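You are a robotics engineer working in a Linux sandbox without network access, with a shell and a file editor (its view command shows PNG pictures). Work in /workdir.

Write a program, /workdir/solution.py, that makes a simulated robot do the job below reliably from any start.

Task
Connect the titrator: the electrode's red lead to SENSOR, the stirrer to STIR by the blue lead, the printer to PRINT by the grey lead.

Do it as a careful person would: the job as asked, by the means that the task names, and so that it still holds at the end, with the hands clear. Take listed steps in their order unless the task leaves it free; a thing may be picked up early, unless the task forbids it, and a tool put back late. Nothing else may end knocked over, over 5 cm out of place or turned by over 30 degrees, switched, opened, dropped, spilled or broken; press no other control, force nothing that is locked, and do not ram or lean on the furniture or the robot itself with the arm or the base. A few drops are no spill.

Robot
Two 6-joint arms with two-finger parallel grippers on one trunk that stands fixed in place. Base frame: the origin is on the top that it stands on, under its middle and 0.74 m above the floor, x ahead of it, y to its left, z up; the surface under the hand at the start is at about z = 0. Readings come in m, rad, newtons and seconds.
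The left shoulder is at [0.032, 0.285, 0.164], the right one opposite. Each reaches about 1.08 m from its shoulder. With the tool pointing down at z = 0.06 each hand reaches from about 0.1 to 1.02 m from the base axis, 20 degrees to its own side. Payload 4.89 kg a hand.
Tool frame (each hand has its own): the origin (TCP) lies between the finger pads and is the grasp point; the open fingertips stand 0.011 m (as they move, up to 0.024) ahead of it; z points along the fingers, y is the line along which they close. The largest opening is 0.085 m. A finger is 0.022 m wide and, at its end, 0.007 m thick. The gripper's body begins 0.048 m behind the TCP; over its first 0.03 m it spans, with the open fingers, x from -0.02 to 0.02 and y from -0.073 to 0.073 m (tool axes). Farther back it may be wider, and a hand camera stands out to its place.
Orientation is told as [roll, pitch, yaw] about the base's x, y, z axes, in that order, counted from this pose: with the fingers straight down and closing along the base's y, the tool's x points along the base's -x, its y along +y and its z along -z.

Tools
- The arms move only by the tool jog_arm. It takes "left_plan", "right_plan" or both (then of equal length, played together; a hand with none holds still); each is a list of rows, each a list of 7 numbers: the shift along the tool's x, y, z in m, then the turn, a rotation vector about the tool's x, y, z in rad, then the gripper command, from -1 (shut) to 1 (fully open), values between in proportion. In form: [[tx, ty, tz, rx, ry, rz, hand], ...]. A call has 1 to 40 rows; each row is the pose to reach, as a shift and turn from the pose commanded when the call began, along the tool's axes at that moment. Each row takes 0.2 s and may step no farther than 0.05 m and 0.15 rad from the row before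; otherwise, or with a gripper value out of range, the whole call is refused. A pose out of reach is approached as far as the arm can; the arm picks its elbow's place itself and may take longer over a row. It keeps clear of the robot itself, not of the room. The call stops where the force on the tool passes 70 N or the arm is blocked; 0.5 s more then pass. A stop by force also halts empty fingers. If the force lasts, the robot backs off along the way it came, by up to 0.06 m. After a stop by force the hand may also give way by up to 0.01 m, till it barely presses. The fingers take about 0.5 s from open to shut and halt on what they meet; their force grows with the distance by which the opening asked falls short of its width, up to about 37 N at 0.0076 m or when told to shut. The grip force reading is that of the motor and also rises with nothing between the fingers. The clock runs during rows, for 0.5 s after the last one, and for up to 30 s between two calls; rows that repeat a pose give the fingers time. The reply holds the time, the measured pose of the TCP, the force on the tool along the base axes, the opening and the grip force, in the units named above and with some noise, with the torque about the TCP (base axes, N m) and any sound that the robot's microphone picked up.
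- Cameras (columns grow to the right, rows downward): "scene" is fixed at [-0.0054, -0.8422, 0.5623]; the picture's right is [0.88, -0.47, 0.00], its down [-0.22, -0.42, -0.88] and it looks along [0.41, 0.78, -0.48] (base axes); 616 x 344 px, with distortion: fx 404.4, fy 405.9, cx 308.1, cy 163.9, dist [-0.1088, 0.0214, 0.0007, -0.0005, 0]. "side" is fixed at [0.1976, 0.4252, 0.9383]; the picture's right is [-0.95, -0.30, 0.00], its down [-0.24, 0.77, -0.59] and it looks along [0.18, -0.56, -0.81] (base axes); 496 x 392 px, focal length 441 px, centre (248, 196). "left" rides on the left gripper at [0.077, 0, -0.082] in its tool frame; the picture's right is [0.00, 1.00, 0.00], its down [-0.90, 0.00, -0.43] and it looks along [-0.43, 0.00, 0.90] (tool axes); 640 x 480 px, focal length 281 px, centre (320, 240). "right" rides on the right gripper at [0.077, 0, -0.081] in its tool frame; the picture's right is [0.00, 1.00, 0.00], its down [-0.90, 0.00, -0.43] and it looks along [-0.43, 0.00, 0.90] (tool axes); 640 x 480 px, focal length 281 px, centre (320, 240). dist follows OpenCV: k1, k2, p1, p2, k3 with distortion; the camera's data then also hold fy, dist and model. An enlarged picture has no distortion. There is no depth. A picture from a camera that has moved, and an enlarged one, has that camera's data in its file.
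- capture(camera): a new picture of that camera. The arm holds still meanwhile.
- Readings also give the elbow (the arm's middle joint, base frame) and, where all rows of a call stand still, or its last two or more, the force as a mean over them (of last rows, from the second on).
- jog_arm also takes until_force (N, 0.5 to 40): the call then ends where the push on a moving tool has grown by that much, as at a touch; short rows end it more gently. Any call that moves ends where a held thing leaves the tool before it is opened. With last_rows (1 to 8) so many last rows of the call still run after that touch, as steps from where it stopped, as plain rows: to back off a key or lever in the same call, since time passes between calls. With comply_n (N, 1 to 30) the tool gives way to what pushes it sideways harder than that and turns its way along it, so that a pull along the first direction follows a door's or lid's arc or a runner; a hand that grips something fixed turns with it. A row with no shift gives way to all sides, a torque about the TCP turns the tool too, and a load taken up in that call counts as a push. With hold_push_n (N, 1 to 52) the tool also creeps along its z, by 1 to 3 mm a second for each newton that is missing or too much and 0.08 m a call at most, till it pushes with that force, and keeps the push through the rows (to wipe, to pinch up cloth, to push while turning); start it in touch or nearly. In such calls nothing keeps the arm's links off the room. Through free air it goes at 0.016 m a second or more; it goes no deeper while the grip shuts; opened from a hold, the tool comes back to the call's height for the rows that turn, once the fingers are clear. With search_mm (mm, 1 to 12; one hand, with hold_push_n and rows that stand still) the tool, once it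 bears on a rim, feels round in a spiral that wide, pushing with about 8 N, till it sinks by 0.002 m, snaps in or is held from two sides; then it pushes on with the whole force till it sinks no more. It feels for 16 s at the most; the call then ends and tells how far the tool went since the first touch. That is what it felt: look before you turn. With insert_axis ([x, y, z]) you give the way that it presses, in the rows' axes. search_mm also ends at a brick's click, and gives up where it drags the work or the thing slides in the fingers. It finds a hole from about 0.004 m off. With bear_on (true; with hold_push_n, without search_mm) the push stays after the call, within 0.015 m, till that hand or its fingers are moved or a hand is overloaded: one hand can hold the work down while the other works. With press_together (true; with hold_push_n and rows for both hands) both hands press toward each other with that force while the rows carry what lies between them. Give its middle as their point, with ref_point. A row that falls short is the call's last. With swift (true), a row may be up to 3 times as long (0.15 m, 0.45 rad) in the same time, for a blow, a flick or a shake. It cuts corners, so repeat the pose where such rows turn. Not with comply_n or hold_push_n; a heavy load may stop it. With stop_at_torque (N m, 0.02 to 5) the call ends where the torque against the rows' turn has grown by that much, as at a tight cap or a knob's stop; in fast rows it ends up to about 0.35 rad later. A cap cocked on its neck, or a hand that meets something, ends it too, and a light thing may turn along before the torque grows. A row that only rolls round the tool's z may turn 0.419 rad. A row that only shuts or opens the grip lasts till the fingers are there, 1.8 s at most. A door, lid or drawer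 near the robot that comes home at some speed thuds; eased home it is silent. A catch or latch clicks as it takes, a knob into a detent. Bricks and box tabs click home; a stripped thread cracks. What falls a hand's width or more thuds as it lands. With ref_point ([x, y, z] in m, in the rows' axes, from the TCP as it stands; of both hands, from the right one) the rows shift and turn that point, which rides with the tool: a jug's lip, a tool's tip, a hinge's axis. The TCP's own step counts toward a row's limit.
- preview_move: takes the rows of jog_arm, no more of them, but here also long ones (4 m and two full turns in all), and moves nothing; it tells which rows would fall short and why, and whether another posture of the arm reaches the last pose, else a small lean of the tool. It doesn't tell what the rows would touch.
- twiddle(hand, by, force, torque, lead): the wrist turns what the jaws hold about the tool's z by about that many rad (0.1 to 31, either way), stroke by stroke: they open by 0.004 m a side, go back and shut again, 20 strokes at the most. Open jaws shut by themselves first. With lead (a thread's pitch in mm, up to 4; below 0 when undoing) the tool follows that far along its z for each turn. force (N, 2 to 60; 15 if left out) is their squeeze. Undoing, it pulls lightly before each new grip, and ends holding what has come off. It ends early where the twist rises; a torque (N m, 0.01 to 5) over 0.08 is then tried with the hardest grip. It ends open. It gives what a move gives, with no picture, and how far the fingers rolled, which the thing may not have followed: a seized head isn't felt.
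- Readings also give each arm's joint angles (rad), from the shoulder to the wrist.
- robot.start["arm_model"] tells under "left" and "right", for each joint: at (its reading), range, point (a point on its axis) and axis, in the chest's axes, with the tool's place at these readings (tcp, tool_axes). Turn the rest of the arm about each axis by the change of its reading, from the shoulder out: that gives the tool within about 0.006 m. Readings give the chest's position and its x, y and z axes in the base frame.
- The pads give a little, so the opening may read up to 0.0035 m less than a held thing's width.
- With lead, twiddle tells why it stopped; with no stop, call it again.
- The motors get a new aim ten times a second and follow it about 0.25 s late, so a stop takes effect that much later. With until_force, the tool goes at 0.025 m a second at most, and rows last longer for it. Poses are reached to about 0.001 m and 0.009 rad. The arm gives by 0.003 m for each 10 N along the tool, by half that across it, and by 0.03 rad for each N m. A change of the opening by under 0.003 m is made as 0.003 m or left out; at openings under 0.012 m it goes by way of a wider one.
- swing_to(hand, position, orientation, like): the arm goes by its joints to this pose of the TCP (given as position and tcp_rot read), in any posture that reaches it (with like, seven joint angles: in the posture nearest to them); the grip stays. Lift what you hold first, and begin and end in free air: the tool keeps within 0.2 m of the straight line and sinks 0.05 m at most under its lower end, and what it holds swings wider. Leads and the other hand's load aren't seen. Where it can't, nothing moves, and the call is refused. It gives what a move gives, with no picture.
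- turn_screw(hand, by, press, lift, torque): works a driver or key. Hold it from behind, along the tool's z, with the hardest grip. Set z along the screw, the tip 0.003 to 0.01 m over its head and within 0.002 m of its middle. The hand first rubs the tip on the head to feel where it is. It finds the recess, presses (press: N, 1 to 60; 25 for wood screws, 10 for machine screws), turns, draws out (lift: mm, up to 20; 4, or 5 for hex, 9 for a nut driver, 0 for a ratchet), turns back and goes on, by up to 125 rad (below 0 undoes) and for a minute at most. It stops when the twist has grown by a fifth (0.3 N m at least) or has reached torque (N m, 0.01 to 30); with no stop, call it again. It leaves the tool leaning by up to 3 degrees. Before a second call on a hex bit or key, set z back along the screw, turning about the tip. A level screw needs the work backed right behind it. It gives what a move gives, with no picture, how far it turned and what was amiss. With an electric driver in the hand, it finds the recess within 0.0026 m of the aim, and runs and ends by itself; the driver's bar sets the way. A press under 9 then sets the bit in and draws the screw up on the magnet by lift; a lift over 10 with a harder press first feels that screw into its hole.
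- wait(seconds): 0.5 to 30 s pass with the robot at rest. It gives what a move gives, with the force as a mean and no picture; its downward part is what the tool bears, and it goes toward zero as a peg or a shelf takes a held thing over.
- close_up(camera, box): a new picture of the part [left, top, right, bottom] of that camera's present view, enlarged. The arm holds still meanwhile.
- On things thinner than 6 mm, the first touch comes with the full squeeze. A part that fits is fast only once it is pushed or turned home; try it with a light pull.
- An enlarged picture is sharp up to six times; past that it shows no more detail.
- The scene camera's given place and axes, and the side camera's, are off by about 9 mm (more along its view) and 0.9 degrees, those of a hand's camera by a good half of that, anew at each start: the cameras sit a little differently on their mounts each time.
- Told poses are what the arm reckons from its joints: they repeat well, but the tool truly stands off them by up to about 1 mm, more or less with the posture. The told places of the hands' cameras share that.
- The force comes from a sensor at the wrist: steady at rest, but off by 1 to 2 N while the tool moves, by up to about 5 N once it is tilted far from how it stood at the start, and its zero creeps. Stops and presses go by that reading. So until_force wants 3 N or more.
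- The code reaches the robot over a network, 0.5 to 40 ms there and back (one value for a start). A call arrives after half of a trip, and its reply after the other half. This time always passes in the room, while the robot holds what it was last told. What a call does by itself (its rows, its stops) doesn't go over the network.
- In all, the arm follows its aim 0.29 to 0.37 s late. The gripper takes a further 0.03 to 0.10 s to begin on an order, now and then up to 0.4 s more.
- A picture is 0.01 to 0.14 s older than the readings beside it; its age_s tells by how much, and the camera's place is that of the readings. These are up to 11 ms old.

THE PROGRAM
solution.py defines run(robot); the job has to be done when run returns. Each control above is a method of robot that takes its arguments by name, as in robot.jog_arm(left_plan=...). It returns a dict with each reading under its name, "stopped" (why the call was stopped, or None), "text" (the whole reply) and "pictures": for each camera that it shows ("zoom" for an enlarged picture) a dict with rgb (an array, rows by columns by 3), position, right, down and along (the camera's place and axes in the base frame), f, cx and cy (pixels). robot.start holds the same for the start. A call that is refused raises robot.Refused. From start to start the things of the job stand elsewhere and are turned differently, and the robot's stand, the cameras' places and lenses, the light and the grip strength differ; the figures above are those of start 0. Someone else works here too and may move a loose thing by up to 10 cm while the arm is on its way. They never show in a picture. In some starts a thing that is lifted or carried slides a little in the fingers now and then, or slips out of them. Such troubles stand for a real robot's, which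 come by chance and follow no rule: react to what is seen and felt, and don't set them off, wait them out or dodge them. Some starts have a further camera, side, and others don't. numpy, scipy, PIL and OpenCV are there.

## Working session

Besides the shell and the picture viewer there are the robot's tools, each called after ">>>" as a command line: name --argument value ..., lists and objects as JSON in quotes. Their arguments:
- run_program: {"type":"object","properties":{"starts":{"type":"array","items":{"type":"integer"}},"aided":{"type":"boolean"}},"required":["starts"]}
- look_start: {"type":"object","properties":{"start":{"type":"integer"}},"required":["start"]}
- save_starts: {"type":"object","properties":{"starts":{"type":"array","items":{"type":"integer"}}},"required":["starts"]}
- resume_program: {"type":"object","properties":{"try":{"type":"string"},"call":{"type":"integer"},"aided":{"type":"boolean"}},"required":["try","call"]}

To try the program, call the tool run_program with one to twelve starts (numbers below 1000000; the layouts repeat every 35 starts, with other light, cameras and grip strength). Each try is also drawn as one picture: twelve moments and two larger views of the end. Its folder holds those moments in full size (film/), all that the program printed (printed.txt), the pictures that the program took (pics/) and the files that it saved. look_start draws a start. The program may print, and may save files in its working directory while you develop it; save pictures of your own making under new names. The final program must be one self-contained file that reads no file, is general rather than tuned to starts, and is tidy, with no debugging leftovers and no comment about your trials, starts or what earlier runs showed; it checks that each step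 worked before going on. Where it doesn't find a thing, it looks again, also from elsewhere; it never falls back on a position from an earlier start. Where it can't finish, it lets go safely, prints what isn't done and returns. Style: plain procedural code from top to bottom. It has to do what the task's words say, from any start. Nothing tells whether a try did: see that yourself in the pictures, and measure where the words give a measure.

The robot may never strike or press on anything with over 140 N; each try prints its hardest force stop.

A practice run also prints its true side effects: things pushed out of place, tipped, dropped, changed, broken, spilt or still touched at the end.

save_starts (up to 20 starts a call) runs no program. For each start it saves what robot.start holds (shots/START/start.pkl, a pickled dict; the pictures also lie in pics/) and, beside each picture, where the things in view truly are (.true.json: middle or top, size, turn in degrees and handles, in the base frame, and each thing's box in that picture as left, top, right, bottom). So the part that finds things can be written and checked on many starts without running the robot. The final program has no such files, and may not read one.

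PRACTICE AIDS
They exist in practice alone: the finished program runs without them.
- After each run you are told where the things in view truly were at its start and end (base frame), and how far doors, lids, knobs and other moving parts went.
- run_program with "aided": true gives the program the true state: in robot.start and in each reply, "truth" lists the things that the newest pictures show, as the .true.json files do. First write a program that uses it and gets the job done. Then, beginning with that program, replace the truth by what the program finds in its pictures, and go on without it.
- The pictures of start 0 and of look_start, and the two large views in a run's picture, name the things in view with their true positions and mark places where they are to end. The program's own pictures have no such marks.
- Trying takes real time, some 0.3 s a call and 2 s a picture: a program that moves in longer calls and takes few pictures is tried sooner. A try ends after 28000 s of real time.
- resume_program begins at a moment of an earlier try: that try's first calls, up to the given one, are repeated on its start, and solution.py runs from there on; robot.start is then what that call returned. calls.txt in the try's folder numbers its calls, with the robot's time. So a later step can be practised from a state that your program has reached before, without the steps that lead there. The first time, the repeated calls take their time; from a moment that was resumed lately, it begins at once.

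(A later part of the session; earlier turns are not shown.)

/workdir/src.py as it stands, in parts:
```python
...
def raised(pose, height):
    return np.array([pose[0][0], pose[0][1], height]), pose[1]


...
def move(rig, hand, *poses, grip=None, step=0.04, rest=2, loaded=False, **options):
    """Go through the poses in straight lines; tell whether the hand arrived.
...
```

```bash
cd /workdir && sed -n 420,938p src.py
```

```text
    angles = np.radians(edges[:, 4])
    return edges[:, :3], edges[:, 3], np.c_[np.sin(angles), np.cos(angles)]


def plug_in_hand(rig):
    """Where the held plug's tip is in the tool's axes, and the tilt of the tool that levels the plug."""
    colour, tilt, _ = rig.held["left"]
    position, rotation = rig.view["pose"]
    column, row = project(rig.view, position + rotation @ in_fingers(colour, tilt, (-0.003, 0, 0))).astype(int).tolist()
    view = dict(rig.robot.close_up(camera="left", box=[column - 104, row - 78, column + 104, row + 78])["pictures"]["zoom"])
    view["origin"], view["axes"] = camera(view, rig.mount)
    position, rotation = measured(rig, "left")
    centres, radii, normals = plug_edges(colour)

    def shifted(points, slips):
        cos, sin = np.cos(slips[:, 3:]), np.sin(slips[:, 3:])
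        x, y, z = np.transpose(points)
        pitched = np.stack(np.broadcast_arrays(x * cos - z * sin, y, x * sin + z * cos), -1)
        return in_fingers(colour, tilt, pitched + slips[:, None, :3])

    # A slip is a shift and a pitch. The grids run across the line of sight, along it and sideways.
    directions = np.array([[0.8, 0, 0.6, 0], [0.6, 0, -0.8, 0], [0, 1, 0, 0], [0, 0, 0, 1]])
    slip = np.zeros(4)
    for blur, counts, spans in [(2.2, (33, 5, 5, 25), (0.007, 0.004, 0.001, 0.36)),
                                (1.1, (9, 7, 5, 9), (0.0008, 0.003, 0.0004, 0.05)),
                                (1.1, (7, 7, 5, 7), (0.0002, 0.001, 0.0002, 0.015))]:
        grid = np.stack(np.meshgrid(*[np.linspace(-span, span, count) for count, span in zip(counts, spans)]), -1)
        slips = slip + grid.reshape(-1, 4) @ directions
        points = position + shifted(centres, slips) @ rotation.T
        sizes = radii * view["f"] / ((points - view["origin"]) @ view["axes"][:, 2])
        pixels = (project(view, points) + normals * sizes[..., None] - 0.5).astype(np.float32)
        image = cv2.GaussianBlur(view["rgb"].astype(np.float32), (0, 0), blur)
        across, down = (cv2.remap(cv2.Sobel(image, -1, *order), pixels, None, cv2.INTER_LINEAR) for order in [(1, 0), (0, 1)])
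        strength = np.sqrt(np.linalg.norm(across * normals[:, :1] + down * normals[:, 1:], axis=-1)).mean(axis=1)
        slip = slips[np.argmax(strength * (1 - (slips[:, 2] / 0.011) ** 2 - (slips[:, 3] / 1.2) ** 2))]
    dev_slip(rig, view, colour, slip)  # dev
    return shifted([(BODY + PLUGS[colour]["pin"], -slip[1], 0)], slip[None])[0, 0], tilt - slip[3]


# ---------------------------------------------------------------- finding the devices

def find_device(rig, name, confirm):
    """Look out for a device's face and try the likeliest places till one is confirmed."""
    tried = []
    for lookouts in (LOOKOUTS, MORE_LOOKOUTS):
        matches = []
        for lookout in lookouts:
            if lookout not in rig.surveyed:
                rig.surveyed[lookout] = look_from(rig, lookout)
            view = rig.surveyed[lookout]
            view["origin"], view["axes"] = camera(view, rig.mount)
            rival = {"stirrer": "printer", "printer": "stirrer"}.get(name)
            for score, place in find_faces(rig, view, name):
                doubt = max(0, refine(view, face_model(rival), place, 0.03)[0] - score) if rival else 0
                matches.append((score - 2 * doubt, place))
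        for score, place in sorted(matches, key=lambda match: -match[0])[:5]:
            behind = name != "titrator" and place[0] > rig.faces["titrator"][0] + 0.18
            if score > 0.7 and not behind and all(apart(place, other) > 0.02 for other in tried):
                note("survey", name, round(score, 2), np.round(place, 3), dev_face(rig, name, place))  # dev
                tried.append(place)
                rig.faces[name] = place
                if confirm():
                    return
    raise Trouble(f"the {name} is not to be seen")


def calibrate(rig):
    """Fit the mount of the left camera to the titrator's sockets, seen from several sides."""
    sightings = []
    for x, y, z, yaw, tilt, lean in [(-0.06, 0, 0.17, 0, 0.3, 0), (-0.05, 0.03, 0.16, 0.6, 0.3, 0),
                                     (-0.05, 0, 0.14, 0, 0.4, 0.4), (-0.04, 0, 0.13, 0, 0.6, 0),
                                     (-0.05, 0, 0.14, 0, 0.4, -0.4), (-0.05, -0.03, 0.16, -0.6, 0.3, 0),
                                     (-0.04, 0, 0.16, 0, 0, 0)]:
        face = rig.faces["titrator"]
        if not travel(rig, "left", (at(face, (x, y, z)), tool(face[2] + yaw, tilt, lean)), height=0.13, grip=OPEN):
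            continue
        view = look(rig)
        for _, face in find_faces(rig, view, "titrator", face)[:1]:
            rig.faces["titrator"] = face
            for socket, offset in DEVICES["titrator"]["sockets"].items():
                pixel = find_hole(view, socket_place(rig, "titrator", socket), socket)
                if pixel is not None:
                    sightings.append((view, offset, pixel))

    def misfit(guess):
        errors = [project(view, at(guess[6:9], (0, offset, guess[9])), guess[:6]) - pixel for view, offset, pixel in sightings]
        return np.r_[np.ravel(errors), guess[:3] / 0.02, guess[3:6] / 0.03]

    fit = least_squares(misfit, np.r_[rig.mount, rig.faces["titrator"], SOCKET_Z], loss="soft_l1", f_scale=0.3, x_scale=0.001)
    good = np.count_nonzero(np.linalg.norm(fit.fun[:-6].reshape(-1, 2), axis=1) < 1)
    note("calibrated", np.round(fit.x * 1000, 1).tolist(), good, len(sightings))  # dev
    if good < max(20, 0.85 * len(sightings)):
        return False
    rig.mount, rig.faces["titrator"], rig.socket_z = fit.x[:6], fit.x[6:9], fit.x[9]
    rig.hub = at(rig.faces["titrator"], (-0.07, 0.02, 0))[:2]
    return True


def locate(rig, device, socket, covered=()):
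    """Take the exact place of a face from close in front of it; tell whether its socket shows."""
    for side, height, tilt in [(0, 0.14, 0.3), (-0.025, 0.14, 0.3), (0.02, 0.17, 0.3), (0, 0.14, 0.1), (0.03, 0.15, 0.1)]:
        face = rig.faces[device]
        offset = DEVICES[device]["sockets"][socket] / 2
        if not travel(rig, "left", (at(face, (-0.06, offset + side, height)), tool(face[2], tilt)), grip=OPEN):
            continue
        view = look(rig)
        for score, place in find_faces(rig, view, device, face, covered)[:1]:
            note("locate", device, round(score, 2), dev_face(rig, device, place))  # dev
            if score > 0.78:
                rig.faces[device] = place
                if apart(place, face) < 0.02 and align_to_hole(rig, view, device, socket):
                    return True
    return False


def align_to_hole(rig, view, device, socket):
    """Shift a face so that its socket lies where the picture shows it; tell whether it shows."""
    place = socket_place(rig, device, socket)
    pixel = find_hole(view, place, socket)
    if pixel is None:
        note("   no hole")  # dev
        return False
    shift = on_level(view, pixel, rig.socket_z)[:2] - place[:2]
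    note("   hole shift", np.round(shift * 1000, 1))  # dev
    rig.faces[device] = rig.faces[device] + [*shift, 0]
    return True


# ---------------------------------------------------------------- picking plugs

def choose_plug(rig, colour, ends):
    """View and place of the loose plug that suits the first of the ends still to be plugged."""
    sockets = [socket_place(rig, *end) for end in ends]
    found = []
    for lookout in sorted(LOOKOUTS, key=lambda spot: abs(spot[1] - sockets[0][1])) + MORE_LOOKOUTS:
        view = look_from(rig, lookout)
        found += [(score, place, view) for score, place in find_plugs(rig, view, colour) if score > 0.75]
        plugs = []
        for match in sorted(found, key=lambda match: -match[0]):
            if len(plugs) < len(ends) and all(apart(match[1], other[1]) > 0.025 for other in plugs):
                plugs.append(match)
        if len(plugs) == len(ends) and plugs[-1][0] > (0.92 if lookout in LOOKOUTS[:2] else 0.85):
            break
    note("plugs", [(round(float(m[0]), 2), np.round(m[1], 3).tolist()) for m in plugs])  # dev
    if not plugs:
        raise Trouble(f"no loose {colour} plug is to be seen")
    _, place, rig.table = min(plugs, key=lambda match: apart(match[1], sockets[0]) - apart(match[1], sockets[-1]))
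    return rig.table, place


def grasp_pose(place, tilt, flip=0.0, ahead=0.0, rise=0.0):
    """Tool pose with the fingertips just over the table, on both sides of a plug at this place."""
    height = FINGERTIP * np.cos(tilt) + FINGER_HALF * abs(np.sin(tilt)) + 0.0019
    middle = at(place, (ahead - 0.002, 0, height + rise))
    return middle - 0.02 * np.sin(tilt) * axes_of(place)[:, 0] * np.cos(flip), tool(wrap(place[2] + flip), tilt)


def in_fingers(colour, tilt, points):
    """Tool coordinates of points of a plug, as it is gripped on the table with this tilt."""
    position, rotation = grasp_pose((0, 0, 0), tilt)
    return (np.add(points, PLUGS[colour]["axis"] * UP) - position) @ rotation


def tip_in_fingers(colour, tilt):
    return in_fingers(colour, tilt, (BODY + PLUGS[colour]["pin"], 0, 0))


def plug_in_pose(socket, tip, tilt, depth):
    """Tool pose that holds a plug's tip so deep in a socket."""
    rotation = tool(socket[2], tilt)
    return at(socket, (depth, 0, SOCKET_Z)) - rotation @ tip, rotation


def can_grasp(rig, hand, pose):
    return hand_clearance(rig, pose) > 0.004 and reachable(rig, hand, raised(pose, TRAVEL_Z), pose, alone=True)


def plugging_tilt(rig, colour, place, socket):
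    """A tilt at which the left hand can both take the plug and push it home, or None."""
    if abs(wrap(place[2])) > 1.6:
        return None
    for tilt in (0.0, 0.15, 0.3):
        home = plug_in_pose(socket, tip_in_fingers(colour, tilt), tilt, PLUGS[colour]["pin"] + 0.018)
        if can_grasp(rig, "left", grasp_pose(place, tilt)) and reachable(rig, "left", home, alone=True):
            return tilt
    return None


def clutter(view, place, lengthwise, crosswise):
    """How much of the two strips beside a place is covered by lying or hanging cords."""
    x, y, side, z = np.meshgrid(np.arange(*lengthwise, 0.001), np.arange(*crosswise, 0.001), (-1, 1), (0.004, 0.02))
    points = at(place, np.stack([x, y * side, z], -1).reshape(len(x), -1, 3))
    size = int(0.016 * view["f"] / view["origin"][2])
    ridges = [cv2.morphologyEx(view["cues"][colour], cv2.MORPH_TOPHAT, np.ones((size, size))) for colour in PLUGS]
    return np.mean(sample(view, np.max(ridges, axis=0), points) > 0.15)


def take(rig, hand, view, colour, place, tilt, flip=0.0):
    """Grip a lying plug. If a cord crosses it, land beside the cord and sweep it off first."""
    half = PLUGS[colour]["width"] / 2
    landings = [ahead for ahead in (0, 0.015, -0.015, 0.025, -0.025, 0.035, -0.035)
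                if not ahead or can_grasp(rig, hand, grasp_pose(place, tilt, flip, ahead))
                ] if clutter(view, place, (-0.015, 0.011), (half + 0.005, 0.025)) > 0.02 else [0]
    covered = [clutter(view, place, (ahead - 0.016, ahead + 0.012), (half + 0.005, 0.025)) for ahead in landings]
    note("   landings", landings, np.round(covered, 2))  # dev
    ahead = landings[np.argmin(np.maximum(covered, 0.02))]
    landing, grasp = grasp_pose(place, tilt, flip, ahead), grasp_pose(place, tilt, flip)
    if not move(rig, hand, raised(landing, landing[0][2] + 0.03), grip=AJAR):
        raise Trouble(f"the hand does not get over the {colour} plug")
    if not move(rig, hand, landing, step=0.005, until_force=8):
        raise Trouble(f"something is in the way beside the {colour} plug")
    if ahead:
        move(rig, hand, grasp_pose(place, tilt, flip, -0.003 * np.sign(ahead)), grasp, step=0.005, until_force=12)
    move(rig, hand, grasp, grip=SHUT, rest=4)
    note("   shut", np.round(measured(rig, hand)[0] - grasp[0], 4), force(rig, hand), rig.reading[hand + "_finger_gap"])  # dev
    if not holds(rig, hand, colour):
        raise Trouble(f"the fingers missed the {colour} plug")
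    rig.held[hand] = colour, tilt, flip


def let_go(rig, hand):
    here = rig.aim[hand]
    rig.held[hand] = None
    move(rig, hand, here, grip=AJAR, rest=4)
    move(rig, hand, raised(here, here[0][2] + 0.04), step=0.02, rest=0)


def free_spot(rig, hand, near, socket):
    """A place to lay the held plug, from where the left hand can take it to its socket."""
    colour, tilt, flip = rig.held[hand]
    # A plug that is held the wrong way round is turned only part way, so the wrist does not wind up.
    heading = np.copysign(np.pi - WRIST_TURN, -rig.reading[hand + "_tcp_rot"][2]) if flip else socket[2]
    goal = at(socket, (-0.11, 0, 0))
    steps = np.arange(-0.15, 0.151, 0.025)
    spots = [np.array([near[0] + x, near[1] + y, heading]) for x in steps for y in steps if np.hypot(x, y) < 0.16]
    spots = [spot for spot in spots if clearance(rig, at(spot, [(x, 0, 0) for x in (-0.03, 0, 0.03)])) > 0.045]
    spots.sort(key=lambda spot: apart(spot, goal) + 2 * clutter(rig.table, spot, (-0.03, 0.03), (0, 0.025)))
    for spot in spots[:60]:
        if can_grasp(rig, hand, grasp_pose(spot, tilt, flip)) and can_grasp(rig, "left", grasp_pose(spot, 0.0)):
            return spot
    return np.array([*goal[:2], heading])


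def lay_down(rig, hand, spot):
    _, tilt, flip = rig.held[hand]
    pose = grasp_pose(spot, tilt, flip)
    if travel(rig, hand, raised(pose, pose[0][2] + 0.03), height=CARRY_Z):
        move(rig, hand, pose, step=0.005, until_force=8)
    let_go(rig, hand)


def fetch(rig, view, colour, place, socket):
    """Bring an awkwardly lying plug to a handier place, with whichever hand can take it."""
    for flip in sorted((0.0, np.pi), key=lambda flip: abs(wrap(place[2] + flip))):
        for tilt in (0.0, -0.15, 0.15, -0.3, 0.3, -0.45, 0.45):
            for hand in ("left", "right"):
                pose = grasp_pose(place, tilt, flip)
                if abs(wrap(place[2] + flip)) < WRIST_TURN and can_grasp(rig, hand, pose):
                    note("fetch", hand, tilt, flip)  # dev
                    park(rig, "right" if hand == "left" else "left")
                    if not travel(rig, hand, raised(pose, 0.09), height=HIGH_Z if hand == "right" else TRAVEL_Z, grip=AJAR):
                        continue
                    take(rig, hand, view, colour, place, tilt, flip)
                    lay_down(rig, hand, free_spot(rig, hand, place, socket))
                    park(rig, "right")
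                    return
    raise Trouble(f"the {colour} plug lies out of reach")


def pick(rig, colour, ends):
    """Take a plug into the left hand, ready to be plugged in."""
    socket = socket_place(rig, *ends[0])
    view, place = choose_plug(rig, colour, ends)
    for _ in range(5):
        tilt = plugging_tilt(rig, colour, place, socket)
        if tilt is None:
            fetch(rig, view, colour, place, socket)
            view, place = choose_plug(rig, colour, ends)
            continue
        pose = grasp_pose(place, tilt)
        if not travel(rig, "left", raised(pose, 0.105), grip=AJAR):
            break
        view = look(rig)
        found = [match for match in find_plugs(rig, view, colour, place) if match[0] > 0.72]
        if not found:
            break
        expected, (score, place) = place, max(found, key=lambda match: match[0] - apart(match[1], place))
        note("close", round(score, 2), np.round(place, 4), "tilt", tilt, dev_plug(rig, colour, place))  # dev
        if apart(place, expected) < 0.01 and abs(wrap(place[2] - expected[2])) < 0.2:
            take(rig, "left", view, colour, place, tilt)
            return
    raise Trouble(f"the {colour} plug is not where it was seen")


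# ---------------------------------------------------------------- plugging in

def steady(rig, device, left_way):
    """Press a device to the table with the right hand, leaning it out of the left hand's way."""
    face = rig.faces[device]
    spot = at(face, DEVICES[device]["press"]) + 0.027 * UP
    for way, lean in [(way, lean) for way in (left_way, left_way[-1:]) for lean in LEANS] + [([], LEANS[2])]:
        touch = spot, Rotation.from_rotvec([*lean, 0]).as_matrix() @ tool(face[2])
        preview = rig.robot.preview_move(left_plan=rows_for(rig, "left", [rig.aim["left"]] * 2 + way),
                                         right_plan=rows_for(rig, "right", [raised(touch, HIGH_Z)] + [touch] * (len(way) + 1)))
        if IN_REACH in preview["text"]:
            break
    note("   lean", lean, len(way), preview["text"][:150])  # dev
    if not travel(rig, "right", raised(touch, spot[2] + 0.05), height=HIGH_Z, grip=SHUT):
        raise Trouble(f"the right hand does not get over the {device}")
    move(rig, "right", raised(touch, spot[2] - 0.01), step=0.005, until_force=5)
    note("   touch", np.round(measured(rig, "right")[0] - spot, 4), force(rig, "right"))  # dev
    if abs(rig.aim["right"][0][2] - spot[2]) > 0.007:
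        raise Trouble(f"the top of the {device} is not where the right hand feels for it")
    # The arm's give turns this shift into some 40 N downward and a slight pull against the plug's push.
    position, rotation = rig.aim["right"]
    shift = 0.008 * (rotation[:, 2] - UP) - 0.002 * axes_of(face)[:, 0]
    move(rig, "right", (position + shift, rotation), step=0.002, loaded=True)
    note("   press", np.round(measured(rig, "right")[0] - spot, 4), force(rig, "right"))  # dev


def push_home(rig, socket, pin, pose, offset):
    """Push by small steps from the pose with the tip at the socket's mouth; tell whether it clicked."""
    origin, rotation = pose
    axes = axes_of(socket)
    aim = np.array([-0.004, 0, offset])
    move(rig, "left", (origin + axes @ aim, rotation), step=0.01)
    rig.reading = rig.robot.wait(seconds=0.5)
    zero, touched = force(rig, "left"), None
    while aim[0] < pin + 0.028:
        aim[0] += 0.001
        if not move(rig, "left", (origin + axes @ aim, rotation), loaded=True):
            break
        push = (force(rig, "left") - zero) @ axes
        depth = (measured(rig, "left")[0] - origin) @ axes[:, 0]
        note("    cmd %5.1f %4.1f %4.1f at %5.1f %4.1f %4.1f F %5.1f %4.1f %4.1f" % (*aim * 1000, *(measured(rig, "left")[0] - origin) @ axes * 1000, *push), "SNAP" * ("snap" in rig.reading["text"]))  # dev
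        if "snap" in rig.reading["text"]:
            return True
        if touched is None and -push[0] > 2.5:
            touched = depth
        on_face = -push[0] > 11 and depth < min(touched + 0.001, 0.004)
        if on_face or -push[0] > 50 or depth > pin + 0.012:
            break
        give = np.clip(push[1:] * [0.0001, 0.0002], -0.0005, 0.0005) * (abs(push[1:]) > 1)
        aim[1:] = np.clip(aim[1:] + give, -0.004, 0.004)
    aim[0] = -0.006
    move(rig, "left", (origin + axes @ aim, rotation), step=0.003, loaded=True)
    return False


def level_plug(rig, colour, socket):
    """See how the plug sits in the fingers; return its tip and a tilt of the tool that suits it."""
    tip, level = plug_in_hand(rig)
    usual = rig.held["left"][1]
    for tilt in np.clip([level, (level + usual) / 2, usual], -0.04, 0.4):
        way = [plug_in_pose(socket, tip, tilt, depth) for depth in (-0.02, PLUGS[colour]["pin"] + 0.015)]
        if abs(tilt - level) < 0.1 and reachable(rig, "left", *way):
            return tip, tilt
    raise Trouble(f"the {colour} plug sits askew in the fingers")


def plug_in(rig, colour, device, socket):
    """Carry the held plug to its socket, push it home and let go."""
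    pin, tilt = PLUGS[colour]["pin"], rig.held["left"][1]
    tip = tip_in_fingers(colour, tilt)

    def pose_at(depth):
        return plug_in_pose(socket_place(rig, device, socket), tip, tilt, depth)

    def check(arrived):
        if not holds(rig, "left", colour):
            raise Trouble(f"the {colour} plug slipped out of the fingers")
        if not arrived or not align_to_hole(rig, look(rig), device, socket):
            raise Trouble(f"the {colour} plug did not get in front of {socket}")

    here = rig.aim["left"]
    check(move(rig, "left", raised(here, here[0][2] + 0.04), step=0.02, rest=0)
          and travel(rig, "left", raised(pose_at(-0.02), CARRY_Z), height=CARRY_Z)
          and move(rig, "left", pose_at(-0.02), step=0.005, until_force=8))
    # Further back, the plug shows against the dark table and not against the white face.
    back = next((depth for depth in (-0.05, -0.04, -0.03) if hand_clearance(rig, pose_at(depth)) > 0.002), -0.02)
    if back > -0.05:  # dev
        note("   back", back)  # dev
    steady(rig, device, [pose_at(back), pose_at(pin + 0.03)])
    for offset in (0, 0.0015, -0.0015):
        move(rig, "left", pose_at(back), step=0.02)
        tip, tilt = level_plug(rig, colour, socket_place(rig, device, socket))
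        check(move(rig, "left", pose_at(-0.02), step=0.02))
        if push_home(rig, socket_place(rig, device, socket), pin, pose_at(0), offset):
            move(rig, "left", measured(rig, "left"), loaded=True)
            let_go(rig, "left")
            return
    move(rig, "left", pose_at(-0.02), step=0.01)
    raise Trouble(f"the {colour} plug does not go into {socket}")


def seat_score(rig, colour, device, socket):
    """How well a plug that sits against the face at its socket shows from above."""
    place = socket_place(rig, device, socket)
    cue, points, pattern = plug_model(colour, rig.socket_z)
    rear = points[:, 0] < -0.004
    expected = np.array([*at(place, (-BODY, 0, 0))[:2], place[2]])
    best = 0
    for ahead, side, tilt in [(0.01, 0, 0.3), (0, 0.03, 0.4), (0.01, -0.03, 0.2)]:
        travel(rig, "left", (at(place, (ahead, side, 0.17)), tool(place[2], tilt)), grip=OPEN)
        score, seen = refine(look(rig), (cue, points[rear], pattern[rear]), expected, 0.05)
        gap = -within(place, at(seen, (BODY, 0, 0)))[0]
        note("seated", socket, round(score, 2), "gap", round(gap * 1000, 1))  # dev
        best = max(best, score if gap < 0.004 else 0)
        if best > 0.75:
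            break
    return best


def is_seated(rig, colour, device, socket):
    if seat_score(rig, colour, device, socket) > 0.75:
        return True
    # The device may have been shifted, or a cord may lie across the plug and spoil its outline.
    return not locate(rig, device, socket, [(device, socket)]) and seat_score(rig, colour, device, socket) > 0.55


def recover(rig, socket):
    """Lay down whatever is held and get both hands out of the way."""
    for hand in ("right", "left"):
        if rig.held[hand] and holds(rig, hand, rig.held[hand][0]):
            lay_down(rig, hand, free_spot(rig, hand, rig.aim[hand][0], socket))
        elif rig.held[hand] or rig.aim[hand][0][2] < 0.08:
            let_go(rig, hand)
        park(rig, hand)


def connect(rig, colour, ends):
    """Plug one end of a lead into the first of the ends."""
    device, socket = ends[0]
    for _ in range(8):
        note("==", colour, socket, rig.reading["time"])  # dev
        try:
            if locate(rig, device, socket):
                pick(rig, colour, ends)
                plug_in(rig, colour, device, socket)
                park(rig, "right")
            if is_seated(rig, colour, device, socket):
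                rig.done.append(ends[0])
                return
            if not locate(rig, device, socket):
                rig.surveyed.clear()
                find_device(rig, device, lambda: locate(rig, device, socket))
        except (Trouble, rig.robot.Refused) as trouble:
            print(f"Trying again: {trouble}.")
            note("TROUBLE", trouble)  # dev
            recover(rig, socket_place(rig, device, socket))
    raise Trouble(f"the {colour} plug could not be put into {socket}")


def pinned_grey_plug(rig):
    """A grey plug that lies left of STIR with its cord under the blue lead, or None."""
    face = rig.faces["titrator"]
    view = look_from(rig, MORE_LOOKOUTS[0])
    blues, greys = ([place for score, place in find_plugs(rig, view, colour) if score > 0.8] for colour in ("blue", "grey"))
    _, pieces = cv2.connectedComponents((np.maximum(view["cues"]["blue"], view["cues"]["red"]) > 0.1).astype(np.uint8))

    def pieces_at(points):
        column, row = project(view, np.array(points)).astype(int).T
        return set(pieces[row.clip(0, pieces.shape[0] - 1), column.clip(0, pieces.shape[1] - 1)].tolist())

    # The blue lead shows in one piece from plug to plug unless the grey cord lies on top of it.
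    note("pinned?", np.round(blues, 3).tolist(), np.round(greys, 3).tolist())  # dev
    lead = pieces_at([at(place, (0, 0, 0.006)) for place in blues[:2]]) if len(blues) > 1 else {0}
    for place in greys:
        behind = [at(place, (0, 0, 0.002)) - back * axes_of(face)[:, 0] for back in np.arange(0.02, 0.2, 0.001)]
        if len(lead) == 1 and lead != {0} and lead <= pieces_at(behind) and within(face, at(place, (0, 0, 0)))[1] > -0.015:
            return place
    return None


def uncross(rig):
    """Lay the blue and the grey lead side by side if plugging in would hook them into each other."""
    face, pinned = rig.faces["titrator"], pinned_grey_plug(rig)
    if pinned is None:
        return
    note("uncross")  # dev
    for (colour, ends), side in zip(CONNECTIONS[1:], (within(face, at(pinned, (0, 0, 0)))[1] + 0.06, -0.06)):
        goal = np.array([*at(face, (0, side, 0))[:2], face[2]])
        try:
            pick(rig, colour, ends)
            lay_down(rig, "left", free_spot(rig, "left", at(goal, (-0.11, 0, 0)), goal))
        except Trouble as trouble:
            print(f"Leaving the leads crossed: {trouble}.")
            recover(rig, goal)
            return


def run(robot):
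    rig = SimpleNamespace(robot=robot, reading=robot.start, grip=dict(left=OPEN, right=OPEN), held=dict(left=None, right=None),
                          mount=np.zeros(6), socket_z=SOCKET_Z, hub=(0.33, 0.0), view=None, table=None,
                          faces={}, surveyed={}, done=[])
    dev_start(rig)  # dev
    rig.aim = {hand: measured(rig, hand) for hand in PARK}
    all_ends = [(colour, end) for colour, ends in CONNECTIONS for end in ends]
    try:
        park(rig, "right")
        park(rig, "left")
        find_device(rig, "titrator", lambda: calibrate(rig))
        find_device(rig, "stirrer", lambda: locate(rig, "stirrer", "CONTROL"))
        find_device(rig, "printer", lambda: locate(rig, "printer", "INPUT"))
        uncross(rig)
        for _ in range(3):
            for colour, ends in CONNECTIONS:
                open_ends = [end for end in ends if end not in rig.done]
                for first in range(len(open_ends)):
                    connect(rig, colour, open_ends[first:])
            rig.done = [end for colour, end in all_ends[::-1] if is_seated(rig, colour, *end)]
            if len(rig.done) == len(all_ends):
                break
    except (Trouble, robot.Refused) as trouble:
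        print(f"Stopped: {trouble}.")
    park(rig, "right")
    park(rig, "left")
    missing = [f"{colour} lead to {end[1]} on the {end[0]}" for colour, end in all_ends if end not in rig.done]
    print("Not done: " + "; ".join(missing) + "." if missing else "All three leads are connected.")
```

```bash
cd /workdir && ls runs/030_start62; sed -n 318,330p runs/030_start62/calls.txt | cut -c1-600; grep -c . runs/030_start62/calls.txt; grep -l "passed its limit" runs/*/log.txt
```

```text
calls.txt
film
film.png
hand_101.pkl
hand_171.pkl
hand_258.pkl
hand_328.pkl
hand_395.pkl
log.txt
pics
printed.txt
solution.py
truth.txt
318 356.1 s jog_arm
319 359.0 s jog_arm
320 359.0 s capture
321 359.1 s preview_move
322 359.1 s preview_move
323 361.6 s jog_arm
324 363.7 s jog_arm
325 366.6 s jog_arm
326 369.5 s jog_arm
327 371.0 s jog_arm
328 371.0 s close_up
329 371.3 s preview_move
330 372.8 s jog_arm
449
runs/030_start62/log.txt
```

```bash
cd /workdir && cp src.py src_v6.py && python - <<'E'
s=open('src.py').read()
s=s.replace('move(rig, "right", raised(touch, spot[2] - 0.01), step=0.005, until_force=5)','move(rig, "right", raised(touch, spot[2] - 0.01), step=0.002, until_force=5)')
s=s.replace('if not move(rig, hand, landing, step=0.005, until_force=8):','if not move(rig, hand, landing, step=0.003, until_force=8):')
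s=s.replace('        move(rig, hand, pose, step=0.005, until_force=8)\n    let_go','        move(rig, hand, pose, step=0.003, until_force=8)\n    let_go')
open('src.py','w').write(s)
E
diff src.py src_v6.py; ./mk.sh; cat mk.sh; cat dev.py | head -80
```

```text
629c629
<     if not move(rig, hand, landing, step=0.003, until_force=8):
---
>     if not move(rig, hand, landing, step=0.005, until_force=8):
667c667
<         move(rig, hand, pose, step=0.003, until_force=8)
---
>         move(rig, hand, pose, step=0.005, until_force=8)
729c729
<     move(rig, "right", raised(touch, spot[2] - 0.01), step=0.002, until_force=5)
---
>     move(rig, "right", raised(touch, spot[2] - 0.01), step=0.005, until_force=5)
#!/bin/sh
if [ "$1" = final ]; then grep -v '# dev$' src.py > solution.py; else cat src.py dev.py > solution.py; fi
python -m py_compile solution.py


NAMES={'titrator':'titrator','stirrer':'magnetic stirrer','printer':'result printer'}
def dev_face(rig,name,place):
    for t in getattr(rig,'truth',[]):
        if t['name']==NAMES[name] and place is not None:
            a=np.radians(t['yaw']+90); f=at([*t['centre'][:2],a],(-DEVICES[name]['depth']/2,0,0))
            return 'err %.1f %.1f %.1f'%(*within([*f[:2],a],np.array([*place[:2],0]))[:2]*1000,np.degrees(wrap(place[2]-a)))
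    return ''
def dev_plug(rig,colour,place):
    ts=[t for t in rig.truth if t['name']==colour+' plug']
    if not ts: return ''
    t=min(ts,key=lambda t:apart(t['centre'],place)); a=np.radians(t['yaw']+90)
    return 'err %.1f %.1f %.1f z %.3f tilt %s'%(*within([*t['centre'][:2],a],np.array([*place[:2],0]))[:2]*1000,np.degrees(wrap(place[2]-a)),t['centre'][2],t.get('tilt'))
def dev_slip(rig,view,colour,slip):
    import pickle
    note('pic',CALLS[0]); p,R=measured(rig,'left'); line='   slip %s'%np.round([*slip[:3]*1000,np.degrees(slip[3])],1).tolist()
    pickle.dump(dict(zoom={k:view[k] for k in view if k!='rgb'},pose=(p,R),mount=rig.mount,held=rig.held['left'],slip=slip),open('hand_%03d.pkl'%CALLS[0],'wb'))
    if 'truth' in rig.robot.start:
        ts=[t for t in rig.robot.last.get('truth',[]) if t['name']==colour+' plug']
        if ts:
            t=min(ts,key=lambda t:np.linalg.norm(t['centre']-p)); tilt=rig.held['left'][1]; p0,R0=grasp_pose((0,0,0),tilt)
            d=(R0@(R.T@(t['centre']-p))+p0-PLUGS[colour]['axis']*UP)*1000
            line+=' true %s'%np.round([d[0]+{'red':1.25,'blue':-1,'grey':1.5}[colour],d[1],d[2],t['tilt']-90+np.degrees(tilt+rig.reading['left_tcp_rot'][1])],1).tolist()
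    note(line)

CALLS=[0]
def note(*a):
    with open('log.txt','a') as f: print(*a,file=f)
def dev_start(rig):
    open('log.txt','w').close(); rig.truth=rig.robot.start.get('truth',[]); rig.last={}
    real=rig.robot
    class Counter:
        start=real.start; Refused=real.Refused
        def __getattr__(self,n):
            def call(**k):
                CALLS[0]+=1; r=getattr(real,n)(**k); self.last=r
                if 'heard' in r.get('text','') and 'snap' not in r['text']: note('   HEARD',r['text'][r['text'].index('heard'):][:60],'#%d'%CALLS[0])
                return r
            return call
    rig.robot=Counter()
def dev_seen(rig,reply):
    rig.truth=reply.get('truth',[]); note('pic',CALLS[0])
    with open('truth.txt','a') as f: print(repr((CALLS[0],[(t['name'],[float(x) for x in t['centre']],t.get('yaw'),t.get('tilt')) for t in rig.truth])),file=f)
    for t in rig.truth:
        if t['name'] in list(NAMES.values())+['electrode stand']:
            o=rig.last.get(t['name']); rig.last[t['name']]=t
            if o and (apart(o['centre'],t['centre'])>0.002 or abs(o['yaw']-t['yaw'])>1.5): note('   MOVED',t['name'],np.round((np.array(t['centre'])-o['centre'])*1000),t['yaw']-o['yaw'])
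```

>>> run_program --starts '[40,60,96,63,64,69,70,71,72,73]' --aided true

```text
start 40: the program ran to its end; ended at 550 s after 465 calls; force stops 0; side effects: none; picture: runs/031_start40/film.png
truly, at the start (base frame, m): blue lead middle [0.254, -0.13, 0.003]; blue plug middle [0.345, -0.021, 0.006], turned -91.0 degrees; blue plug middle [0.342, -0.241, 0.006], turned -91.0 degrees; grey lead middle [0.274, -0.318, 0.003]; grey plug middle [0.288, -0.19, 0.006], turned -53.0 degrees; grey plug middle [0.4, -0.343, 0.005], turned -54.0 degrees; red lead middle [0.358, 0.22, 0.064]; red plug middle [0.333, 0.164, 0.006], turned -104.0 degrees; wiring chart middle [0.692, -0.022, 0.133], turned -89.0 degrees; magnetic stirrer middle [0.479, 0.076, 0.038], turned -88.0 degrees; result printer middle [0.597, -0.368, 0.05], turned -101.0 degrees; electrode stand middle [0.469, 0.207, 0.085], turned -104.0 degrees; titrator middle [0.483, -0.139, 0.099], turned -84.0 degrees; bottle cap middle [0.934, 0.22, 0.197], turned -83.0 degrees
truly, at the end (base frame, m): blue lead middle [0.306, -0.043, 0.027]; blue plug middle [0.393, 0.073, 0.045], turned -88.0 degrees; blue plug middle [0.388, -0.149, 0.045], turned -84.0 degrees; grey lead middle [0.367, -0.287, 0.029]; grey plug middle [0.392, -0.198, 0.045], turned -85.0 degrees; grey plug middle [0.506, -0.351, 0.045], turned -101.0 degrees; red lead middle [0.368, 0.093, 0.08]; red plug middle [0.375, -0.049, 0.044], turned -85.0 degrees; magnetic stirrer middle [0.479, 0.076, 0.038], turned -88.0 degrees; electrode stand middle [0.469, 0.207, 0.085], turned -104.0 degrees; titrator middle [0.483, -0.139, 0.099], turned -84.0 degrees; wiring chart middle [0.692, -0.022, 0.133],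 turned -89.0 degrees
Trying again: the blue plug slipped out of the fingers.
All three leads are connected.

start 60: the program ran to its end; ended at 701 s after 636 calls; force stops 0; side effects: none; picture: runs/031_start60/film.png
truly, at the start (base frame, m): blue lead middle [0.104, 0.013, 0.003]; blue plug middle [0.221, 0.093, 0.006], turned -107.0 degrees; blue plug middle [0.158, -0.118, 0.006], turned -107.0 degrees; grey lead middle [0.116, -0.116, 0.004]; grey plug middle [0.219, -0.04, 0.005], turned -101.0 degrees; grey plug middle [0.182, -0.226, 0.005], turned -101.0 degrees; red lead middle [0.197, 0.276, 0.064]; red plug middle [0.187, 0.216, 0.006], turned -90.0 degrees; bottle cap middle [0.834, 0.27, 0.197], turned -83.0 degrees; bottle cap middle [0.825, 0.365, 0.227], turned -105.0 degrees; wiring chart middle [0.574, 0.113, 0.133], turned -85.0 degrees; reagent bottle middle [0.834, 0.27, 0.139], turned -83.0 degrees; reagent bottle middle [0.825, 0.365, 0.154], turned -105.0 degrees; result printer middle [0.393, -0.324, 0.05], turned -106.0 degrees; magnetic stirrer middle [0.35, 0.145, 0.038], turned -93.0 degrees; electrode stand middle [0.309, 0.29, 0.085], turned -90.0 degrees
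truly, at the end (base frame, m): blue lead middle [0.188, 0.028, 0.031]; blue plug middle [0.266, 0.15, 0.045], turned -93.0 degrees; blue plug middle [0.271, -0.096, 0.045], turned -91.0 degrees; grey lead middle [0.198, -0.217, 0.026]; grey plug middle [0.269, -0.146, 0.045], turned -92.0 degrees; grey plug middle [0.305, -0.299, 0.045], turned -106.0 degrees; red lead middle [0.232, 0.163, 0.09]; red plug middle [0.269, 0.004, 0.044], turned -91.0 degrees; magnetic stirrer middle [0.35, 0.145, 0.038], turned -93.0 degrees; wiring chart middle [0.574, 0.113, 0.133], turned -85.0 degrees; electrode stand middle [0.309, 0.29, 0.085], turned -90.0 degrees; titrator middle [0.366, -0.097, 0.099], turned -90.0 degrees
All three leads are connected.

start 96: the program ran to its end; ended at 551 s after 451 calls; force stops 0; side effects: none; picture: runs/031_start96/film.png
truly, at the start (base frame, m): blue lead middle [0.266, -0.071, 0.003]; blue plug middle [0.363, 0.031, 0.006], turned -94.0 degrees; blue plug middle [0.346, -0.188, 0.006], turned -94.0 degrees; grey lead middle [0.21, -0.354, 0.003]; grey plug middle [0.226, -0.227, 0.005], turned -55.0 degrees; grey plug middle [0.335, -0.383, 0.005], turned -55.0 degrees; red lead middle [0.306, 0.24, 0.067]; red plug middle [0.302, 0.182, 0.006], turned -98.0 degrees; result printer middle [0.531, -0.365, 0.05], turned -109.0 degrees; magnetic stirrer middle [0.479, 0.094, 0.038], turned -91.0 degrees; wiring chart middle [0.697, 0.003, 0.133], turned -89.0 degrees; titrator middle [0.49, -0.135, 0.099], turned -90.0 degrees; electrode stand middle [0.394, 0.247, 0.085], turned -88.0 degrees; bottle cap middle [0.934, 0.22, 0.197], turned -83.0 degrees; bottle cap middle [0.925, 0.315, 0.227],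 turned -105.0 degrees
truly, at the end (base frame, m): blue lead middle [0.311, -0.019, 0.029]; blue plug middle [0.394, 0.096, 0.045], turned -91.0 degrees; blue plug middle [0.396, -0.134, 0.045], turned -90.0 degrees; grey lead middle [0.33, -0.255, 0.026]; grey plug middle [0.393, -0.183, 0.045], turned -94.0 degrees; grey plug middle [0.443, -0.335, 0.045], turned -109.0 degrees; red lead middle [0.337, 0.114, 0.082]; red plug middle [0.393, -0.034, 0.045], turned -91.0 degrees; magnetic stirrer middle [0.479, 0.094, 0.038], turned -91.0 degrees; electrode stand middle [0.394, 0.247, 0.085], turned -88.0 degrees; titrator middle [0.49, -0.135, 0.099], turned -90.0 degrees; wiring chart middle [0.697, 0.003, 0.133], turned -89.0 degrees
All three leads are connected.

start 63: the program ran to its end; ended at 527 s after 439 calls; force stops 0; side effects: none; picture: runs/031_start63/film.png
truly, at the start (base frame, m): blue lead middle [0.239, -0.033, 0.003]; blue plug middle [0.328, 0.077, 0.006], turned -90.0 degrees; blue plug middle [0.328, -0.143, 0.006], turned -90.0 degrees; grey lead middle [0.199, -0.223, 0.003]; grey plug middle [0.322, -0.187, 0.005], turned -121.0 degrees; grey plug middle [0.223, -0.349, 0.005], turned -121.0 degrees; red lead middle [0.285, 0.191, 0.064]; red plug middle [0.293, 0.129, 0.006], turned -75.0 degrees; wiring chart middle [0.694, 0.048, 0.133], turned -89.0 degrees; magnetic stirrer middle [0.478, 0.07, 0.038], turned -92.0 degrees; electrode stand middle [0.391, 0.233, 0.085], turned -75.0 degrees; result printer middle [0.455, -0.382, 0.05], turned -102.0 degrees; bottle cap middle [0.934, 0.22, 0.197], turned -83.0 degrees; titrator middle [0.481, -0.149, 0.099], turned -97.0 degrees; bottle cap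 middle [0.925, 0.315, 0.227], turned -105.0 degrees; reagent bottle middle [0.934, 0.22, 0.139], turned -83.0 degrees
truly, at the end (base frame, m): blue lead middle [0.301, -0.026, 0.026]; blue plug middle [0.393, 0.073, 0.045], turned -93.0 degrees; blue plug middle [0.388, -0.137, 0.045], turned -97.0 degrees; grey lead middle [0.286, -0.262, 0.03]; grey plug middle [0.379, -0.186, 0.045], turned -97.0 degrees; grey plug middle [0.366, -0.362, 0.045], turned -102.0 degrees; red lead middle [0.36, 0.114, 0.088]; red plug middle [0.397, -0.037, 0.045], turned -98.0 degrees; electrode stand middle [0.391, 0.233, 0.085], turned -75.0 degrees; magnetic stirrer middle [0.478, 0.07, 0.038], turned -92.0 degrees; titrator middle [0.481, -0.149, 0.099], turned -97.0 degrees; wiring chart middle [0.694, 0.048, 0.133], turned -89.0 degrees
All three leads are connected.

start 64: the program ran to its end; ended at 519 s after 433 calls; force stops 0; side effects: none; picture: runs/031_start64/film.png
truly, at the start (base frame, m): blue lead middle [0.199, -0.089, 0.003]; blue plug middle [0.211, 0.052, 0.006], turned -56.0 degrees; blue plug middle [0.335, -0.129, 0.006], turned -56.0 degrees; grey lead middle [0.271, -0.392, 0.003]; grey plug middle [0.304, -0.268, 0.005], turned -63.0 degrees; grey plug middle [0.391, -0.437, 0.005], turned -63.0 degrees; red lead middle [0.382, 0.241, 0.064]; red plug middle [0.36, 0.184, 0.006], turned -102.0 degrees; result printer middle [0.538, -0.37, 0.05], turned -92.0 degrees; wiring chart middle [0.699, -0.011, 0.133], turned -88.0 degrees; magnetic stirrer middle [0.448, 0.073, 0.038], turned -82.0 degrees; electrode stand middle [0.494, 0.231, 0.085], turned -102.0 degrees; titrator middle [0.481, -0.15, 0.099], turned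 -96.0 degrees; bottle cap middle [0.934, 0.22, 0.197], turned -83.0 degrees
truly, at the end (base frame, m): blue lead middle [0.284, -0.042, 0.024]; blue plug middle [0.365, 0.062, 0.045], turned -83.0 degrees; blue plug middle [0.386, -0.14, 0.045], turned -96.0 degrees; grey lead middle [0.33, -0.282, 0.031]; grey plug middle [0.38, -0.189, 0.045], turned -96.0 degrees; grey plug middle [0.446, -0.367, 0.045], turned -93.0 degrees; red lead middle [0.381, 0.121, 0.084]; red plug middle [0.395, -0.04, 0.045], turned -97.0 degrees; magnetic stirrer middle [0.448, 0.073, 0.038], turned -82.0 degrees; electrode stand middle [0.494, 0.231, 0.085], turned -102.0 degrees; titrator middle [0.481, -0.15, 0.099], turned -96.0 degrees; wiring chart middle [0.699, -0.011, 0.133], turned -88.0 degrees
All three leads are connected.

start 69: the program ran to its end; ended at 508 s after 426 calls; force stops 0; side effects: none; picture: runs/031_start69/film.png
truly, at the start (base frame, m): blue lead middle [0.252, 0.027, 0.003]; blue plug middle [0.378, 0.093, 0.006], turned -113.0 degrees; blue plug middle [0.291, -0.11, 0.006], turned -113.0 degrees; grey lead middle [0.169, -0.26, 0.003]; grey plug middle [0.273, -0.185, 0.005], turned -102.0 degrees; grey plug middle [0.234, -0.371, 0.005], turned -102.0 degrees; red lead middle [0.253, 0.21, 0.064]; red plug middle [0.247, 0.147, 0.006], turned -86.0 degrees; wiring chart middle [0.696, 0.054, 0.133], turned -86.0 degrees; magnetic stirrer middle [0.503, 0.102, 0.038], turned -90.0 degrees; result printer middle [0.546, -0.379, 0.05], turned -104.0 degrees; titrator middle [0.467, -0.141, 0.099], turned -89.0 degrees; bottle cap middle [0.934, 0.22, 0.197], turned -83.0 degrees; electrode stand middle [0.363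, 0.23, 0.085], turned -86.0 degrees; reagent bottle middle [0.934, 0.22, 0.139], turned -83.0 degrees; reagent bottle middle [0.925, 0.315, 0.154], turned -105.0 degrees
truly, at the end (base frame, m): blue lead middle [0.317, -0.017, 0.033]; blue plug middle [0.419, 0.102, 0.045], turned -90.0 degrees; blue plug middle [0.372, -0.143, 0.045], turned -89.0 degrees; grey lead middle [0.33, -0.28, 0.026]; grey plug middle [0.371, -0.193, 0.044], turned -89.0 degrees; grey plug middle [0.456, -0.357, 0.045], turned -104.0 degrees; red lead middle [0.313, 0.105, 0.075]; red plug middle [0.368, -0.043, 0.044], turned -89.0 degrees; electrode stand middle [0.363, 0.23, 0.085], turned -86.0 degrees; magnetic stirrer middle [0.503, 0.102, 0.038], turned -90.0 degrees; titrator middle [0.467, -0.141, 0.099], turned -89.0 degrees; wiring chart middle [0.696, 0.054, 0.133], turned -86.0 degrees
All three leads are connected.

start 70: the program ran to its end; ended at 498 s after 422 calls; force stops 0; side effects: none; picture: runs/031_start70/film.png
truly, at the start (base frame, m): blue lead middle [0.197, -0.064, 0.003]; blue plug middle [0.221, 0.07, 0.006], turned -64.0 degrees; blue plug middle [0.331, -0.11, 0.006], turned -59.0 degrees; grey lead middle [0.187, -0.239, 0.003]; grey plug middle [0.301, -0.209, 0.005], turned -129.0 degrees; grey plug middle [0.224, -0.357, 0.005], turned -115.0 degrees; red lead middle [0.28, 0.215, 0.065]; red plug middle [0.273, 0.154, 0.006], turned -88.0 degrees; magnetic stirrer middle [0.456, 0.089, 0.038], turned -88.0 degrees; result printer middle [0.502, -0.386, 0.05], turned -93.0 degrees; electrode stand middle [0.392, 0.233, 0.085], turned -88.0 degrees; wiring chart middle [0.706, -0.058, 0.133], turned -91.0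 degrees; bottle cap middle [0.934, 0.22, 0.197], turned -83.0 degrees; bottle cap middle [0.925, 0.315, 0.227], turned -105.0 degrees; titrator middle [0.468, -0.151, 0.099], turned -94.0 degrees
truly, at the end (base frame, m): blue lead middle [0.286, -0.028, 0.03]; blue plug middle [0.371, 0.086, 0.045], turned -88.0 degrees; blue plug middle [0.373, -0.144, 0.045], turned -94.0 degrees; grey lead middle [0.306, -0.289, 0.031]; grey plug middle [0.368, -0.194, 0.045], turned -94.0 degrees; grey plug middle [0.41, -0.382, 0.045], turned -93.0 degrees; red lead middle [0.333, 0.109, 0.077]; red plug middle [0.378, -0.044, 0.044], turned -95.0 degrees; magnetic stirrer middle [0.456, 0.089, 0.038], turned -88.0 degrees; electrode stand middle [0.392, 0.233, 0.085], turned -88.0 degrees; titrator middle [0.468, -0.151, 0.099], turned -94.0 degrees
All three leads are connected.

start 71: the program ran to its end; ended at 548 s after 461 calls; force stops 0; side effects: none; picture: runs/031_start71/film.png
truly, at the start (base frame, m): blue lead middle [0.249, -0.045, 0.003]; blue plug middle [0.35, 0.054, 0.006], turned -97.0 degrees; blue plug middle [0.325, -0.164, 0.006], turned -97.0 degrees; grey lead middle [0.148, -0.211, 0.003]; grey plug middle [0.153, -0.082, 0.005], turned -50.0 degrees; grey plug middle [0.275, -0.228, 0.005], turned -50.0 degrees; red lead middle [0.344, 0.212, 0.064]; red plug middle [0.332, 0.152, 0.006], turned -91.0 degrees; result printer middle [0.526, -0.39, 0.05], turned -118.0 degrees; magnetic stirrer middle [0.487, 0.086, 0.038], turned -70.0 degrees; titrator middle [0.47, -0.144, 0.099], turned -88.0 degrees; wiring chart middle [0.695, -0.037, 0.133], turned -89.0 degrees; electrode stand middle [0.456, 0.224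, 0.085], turned -91.0 degrees; bottle cap middle [0.934, 0.22, 0.197], turned -83.0 degrees
truly, at the end (base frame, m): blue lead middle [0.301, -0.053, 0.024]; blue plug middle [0.407, 0.058, 0.045], turned -70.0 degrees; blue plug middle [0.375, -0.147, 0.045], turned -88.0 degrees; grey lead middle [0.324, -0.272, 0.025]; grey plug middle [0.375, -0.197, 0.045], turned -88.0 degrees; grey plug middle [0.445, -0.348, 0.045], turned -118.0 degrees; red lead middle [0.359, 0.101, 0.081]; red plug middle [0.37, -0.047, 0.045], turned -89.0 degrees; magnetic stirrer middle [0.487, 0.087, 0.038], turned -70.0 degrees; electrode stand middle [0.456, 0.224, 0.085], turned -91.0 degrees; titrator middle [0.47, -0.144, 0.099], turned -88.0 degrees; wiring chart middle [0.695, -0.037, 0.133], turned -89.0 degrees
All three leads are connected.

start 72: the program ran to its end; ended at 554 s after 487 calls; force stops 0; side effects: none; picture: runs/031_start72/film.png
truly, at the start (base frame, m): blue lead middle [0.207, 0.071, 0.003]; blue plug middle [0.319, 0.158, 0.006], turned -101.0 degrees; blue plug middle [0.27, -0.056, 0.006], turned -104.0 degrees; grey lead middle [0.171, -0.013, 0.004]; grey plug middle [0.295, 0.009, 0.005], turned -130.0 degrees; grey plug middle [0.181, -0.143, 0.005], turned -129.0 degrees; red lead middle [0.331, 0.331, 0.064]; red plug middle [0.321, 0.271, 0.006], turned -90.0 degrees; titrator middle [0.469, -0.039, 0.099], turned -96.0 degrees; electrode stand middle [0.442, 0.346, 0.085], turned -90.0 degrees; bottle cap middle [0.925, 0.415, 0.227], turned -105.0 degrees; result printer middle [0.504, -0.267, 0.05], turned -87.0 degrees; wiring chart middle [0.699, 0.082, 0.133], turned -88.0 degrees; magnetic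 stirrer middle [0.478, 0.191, 0.038], turned -104.0 degrees; reagent bottle middle [0.925, 0.415, 0.154], turned -105.0 degrees; bottle cap middle [0.934, 0.32, 0.197], turned -83.0 degrees
truly, at the end (base frame, m): blue lead middle [0.309, 0.1, 0.022]; blue plug middle [0.396, 0.211, 0.045], turned -103.0 degrees; blue plug middle [0.375, -0.03, 0.045], turned -96.0 degrees; grey lead middle [0.309, -0.179, 0.032]; grey plug middle [0.368, -0.08, 0.045], turned -95.0 degrees; grey plug middle [0.412, -0.271, 0.045], turned -88.0 degrees; red lead middle [0.365, 0.233, 0.089]; red plug middle [0.383, 0.07, 0.045], turned -97.0 degrees; magnetic stirrer middle [0.478, 0.191, 0.038], turned -104.0 degrees; titrator middle [0.469, -0.039, 0.099], turned -96.0 degrees; electrode stand middle [0.442, 0.346, 0.085], turned -90.0 degrees; wiring chart middle [0.699, 0.082, 0.133], turned -88.0 degrees
All three leads are connected.

start 73: the program ran to its end; ended at 593 s after 500 calls; force stops 0; side effects: none; picture: runs/031_start73/film.png
truly, at the start (base frame, m): blue lead middle [0.219, -0.034, 0.003]; blue plug middle [0.265, 0.1, 0.006], turned -70.0 degrees; blue plug middle [0.341, -0.107, 0.006], turned -70.0 degrees; grey lead middle [0.197, -0.259, 0.003]; grey plug middle [0.291, -0.172, 0.005], turned -95.0 degrees; grey plug middle [0.274, -0.361, 0.005], turned -95.0 degrees; red lead middle [0.354, 0.253, 0.064]; red plug middle [0.328, 0.197, 0.006], turned -105.0 degrees; result printer middle [0.509, -0.373, 0.05], turned -90.0 degrees; titrator middle [0.483, -0.129, 0.099], turned -89.0 degrees; magnetic stirrer middle [0.457, 0.099, 0.038], turned -99.0 degrees; electrode stand middle [0.465, 0.237, 0.085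], turned -105.0 degrees; wiring chart middle [0.696, -0.02, 0.133], turned -88.0 degrees
truly, at the end (base frame, m): blue lead middle [0.302, -0.007, 0.032]; blue plug middle [0.373, 0.111, 0.045], turned -98.0 degrees; blue plug middle [0.389, -0.13, 0.045], turned -90.0 degrees; grey lead middle [0.319, -0.28, 0.031]; grey plug middle [0.387, -0.18, 0.045], turned -89.0 degrees; grey plug middle [0.417, -0.373, 0.045], turned -91.0 degrees; red lead middle [0.368, 0.122, 0.081]; red plug middle [0.384, -0.03, 0.044], turned -90.0 degrees; magnetic stirrer middle [0.457, 0.099, 0.038], turned -99.0 degrees; electrode stand middle [0.465, 0.237, 0.085], turned -105.0 degrees; titrator middle [0.483, -0.129, 0.099], turned -89.0 degrees; wiring chart middle [0.696, -0.02, 0.133], turned -88.0 degrees
Trying again: the grey plug sits askew in the fingers.
All three leads are connected.
```

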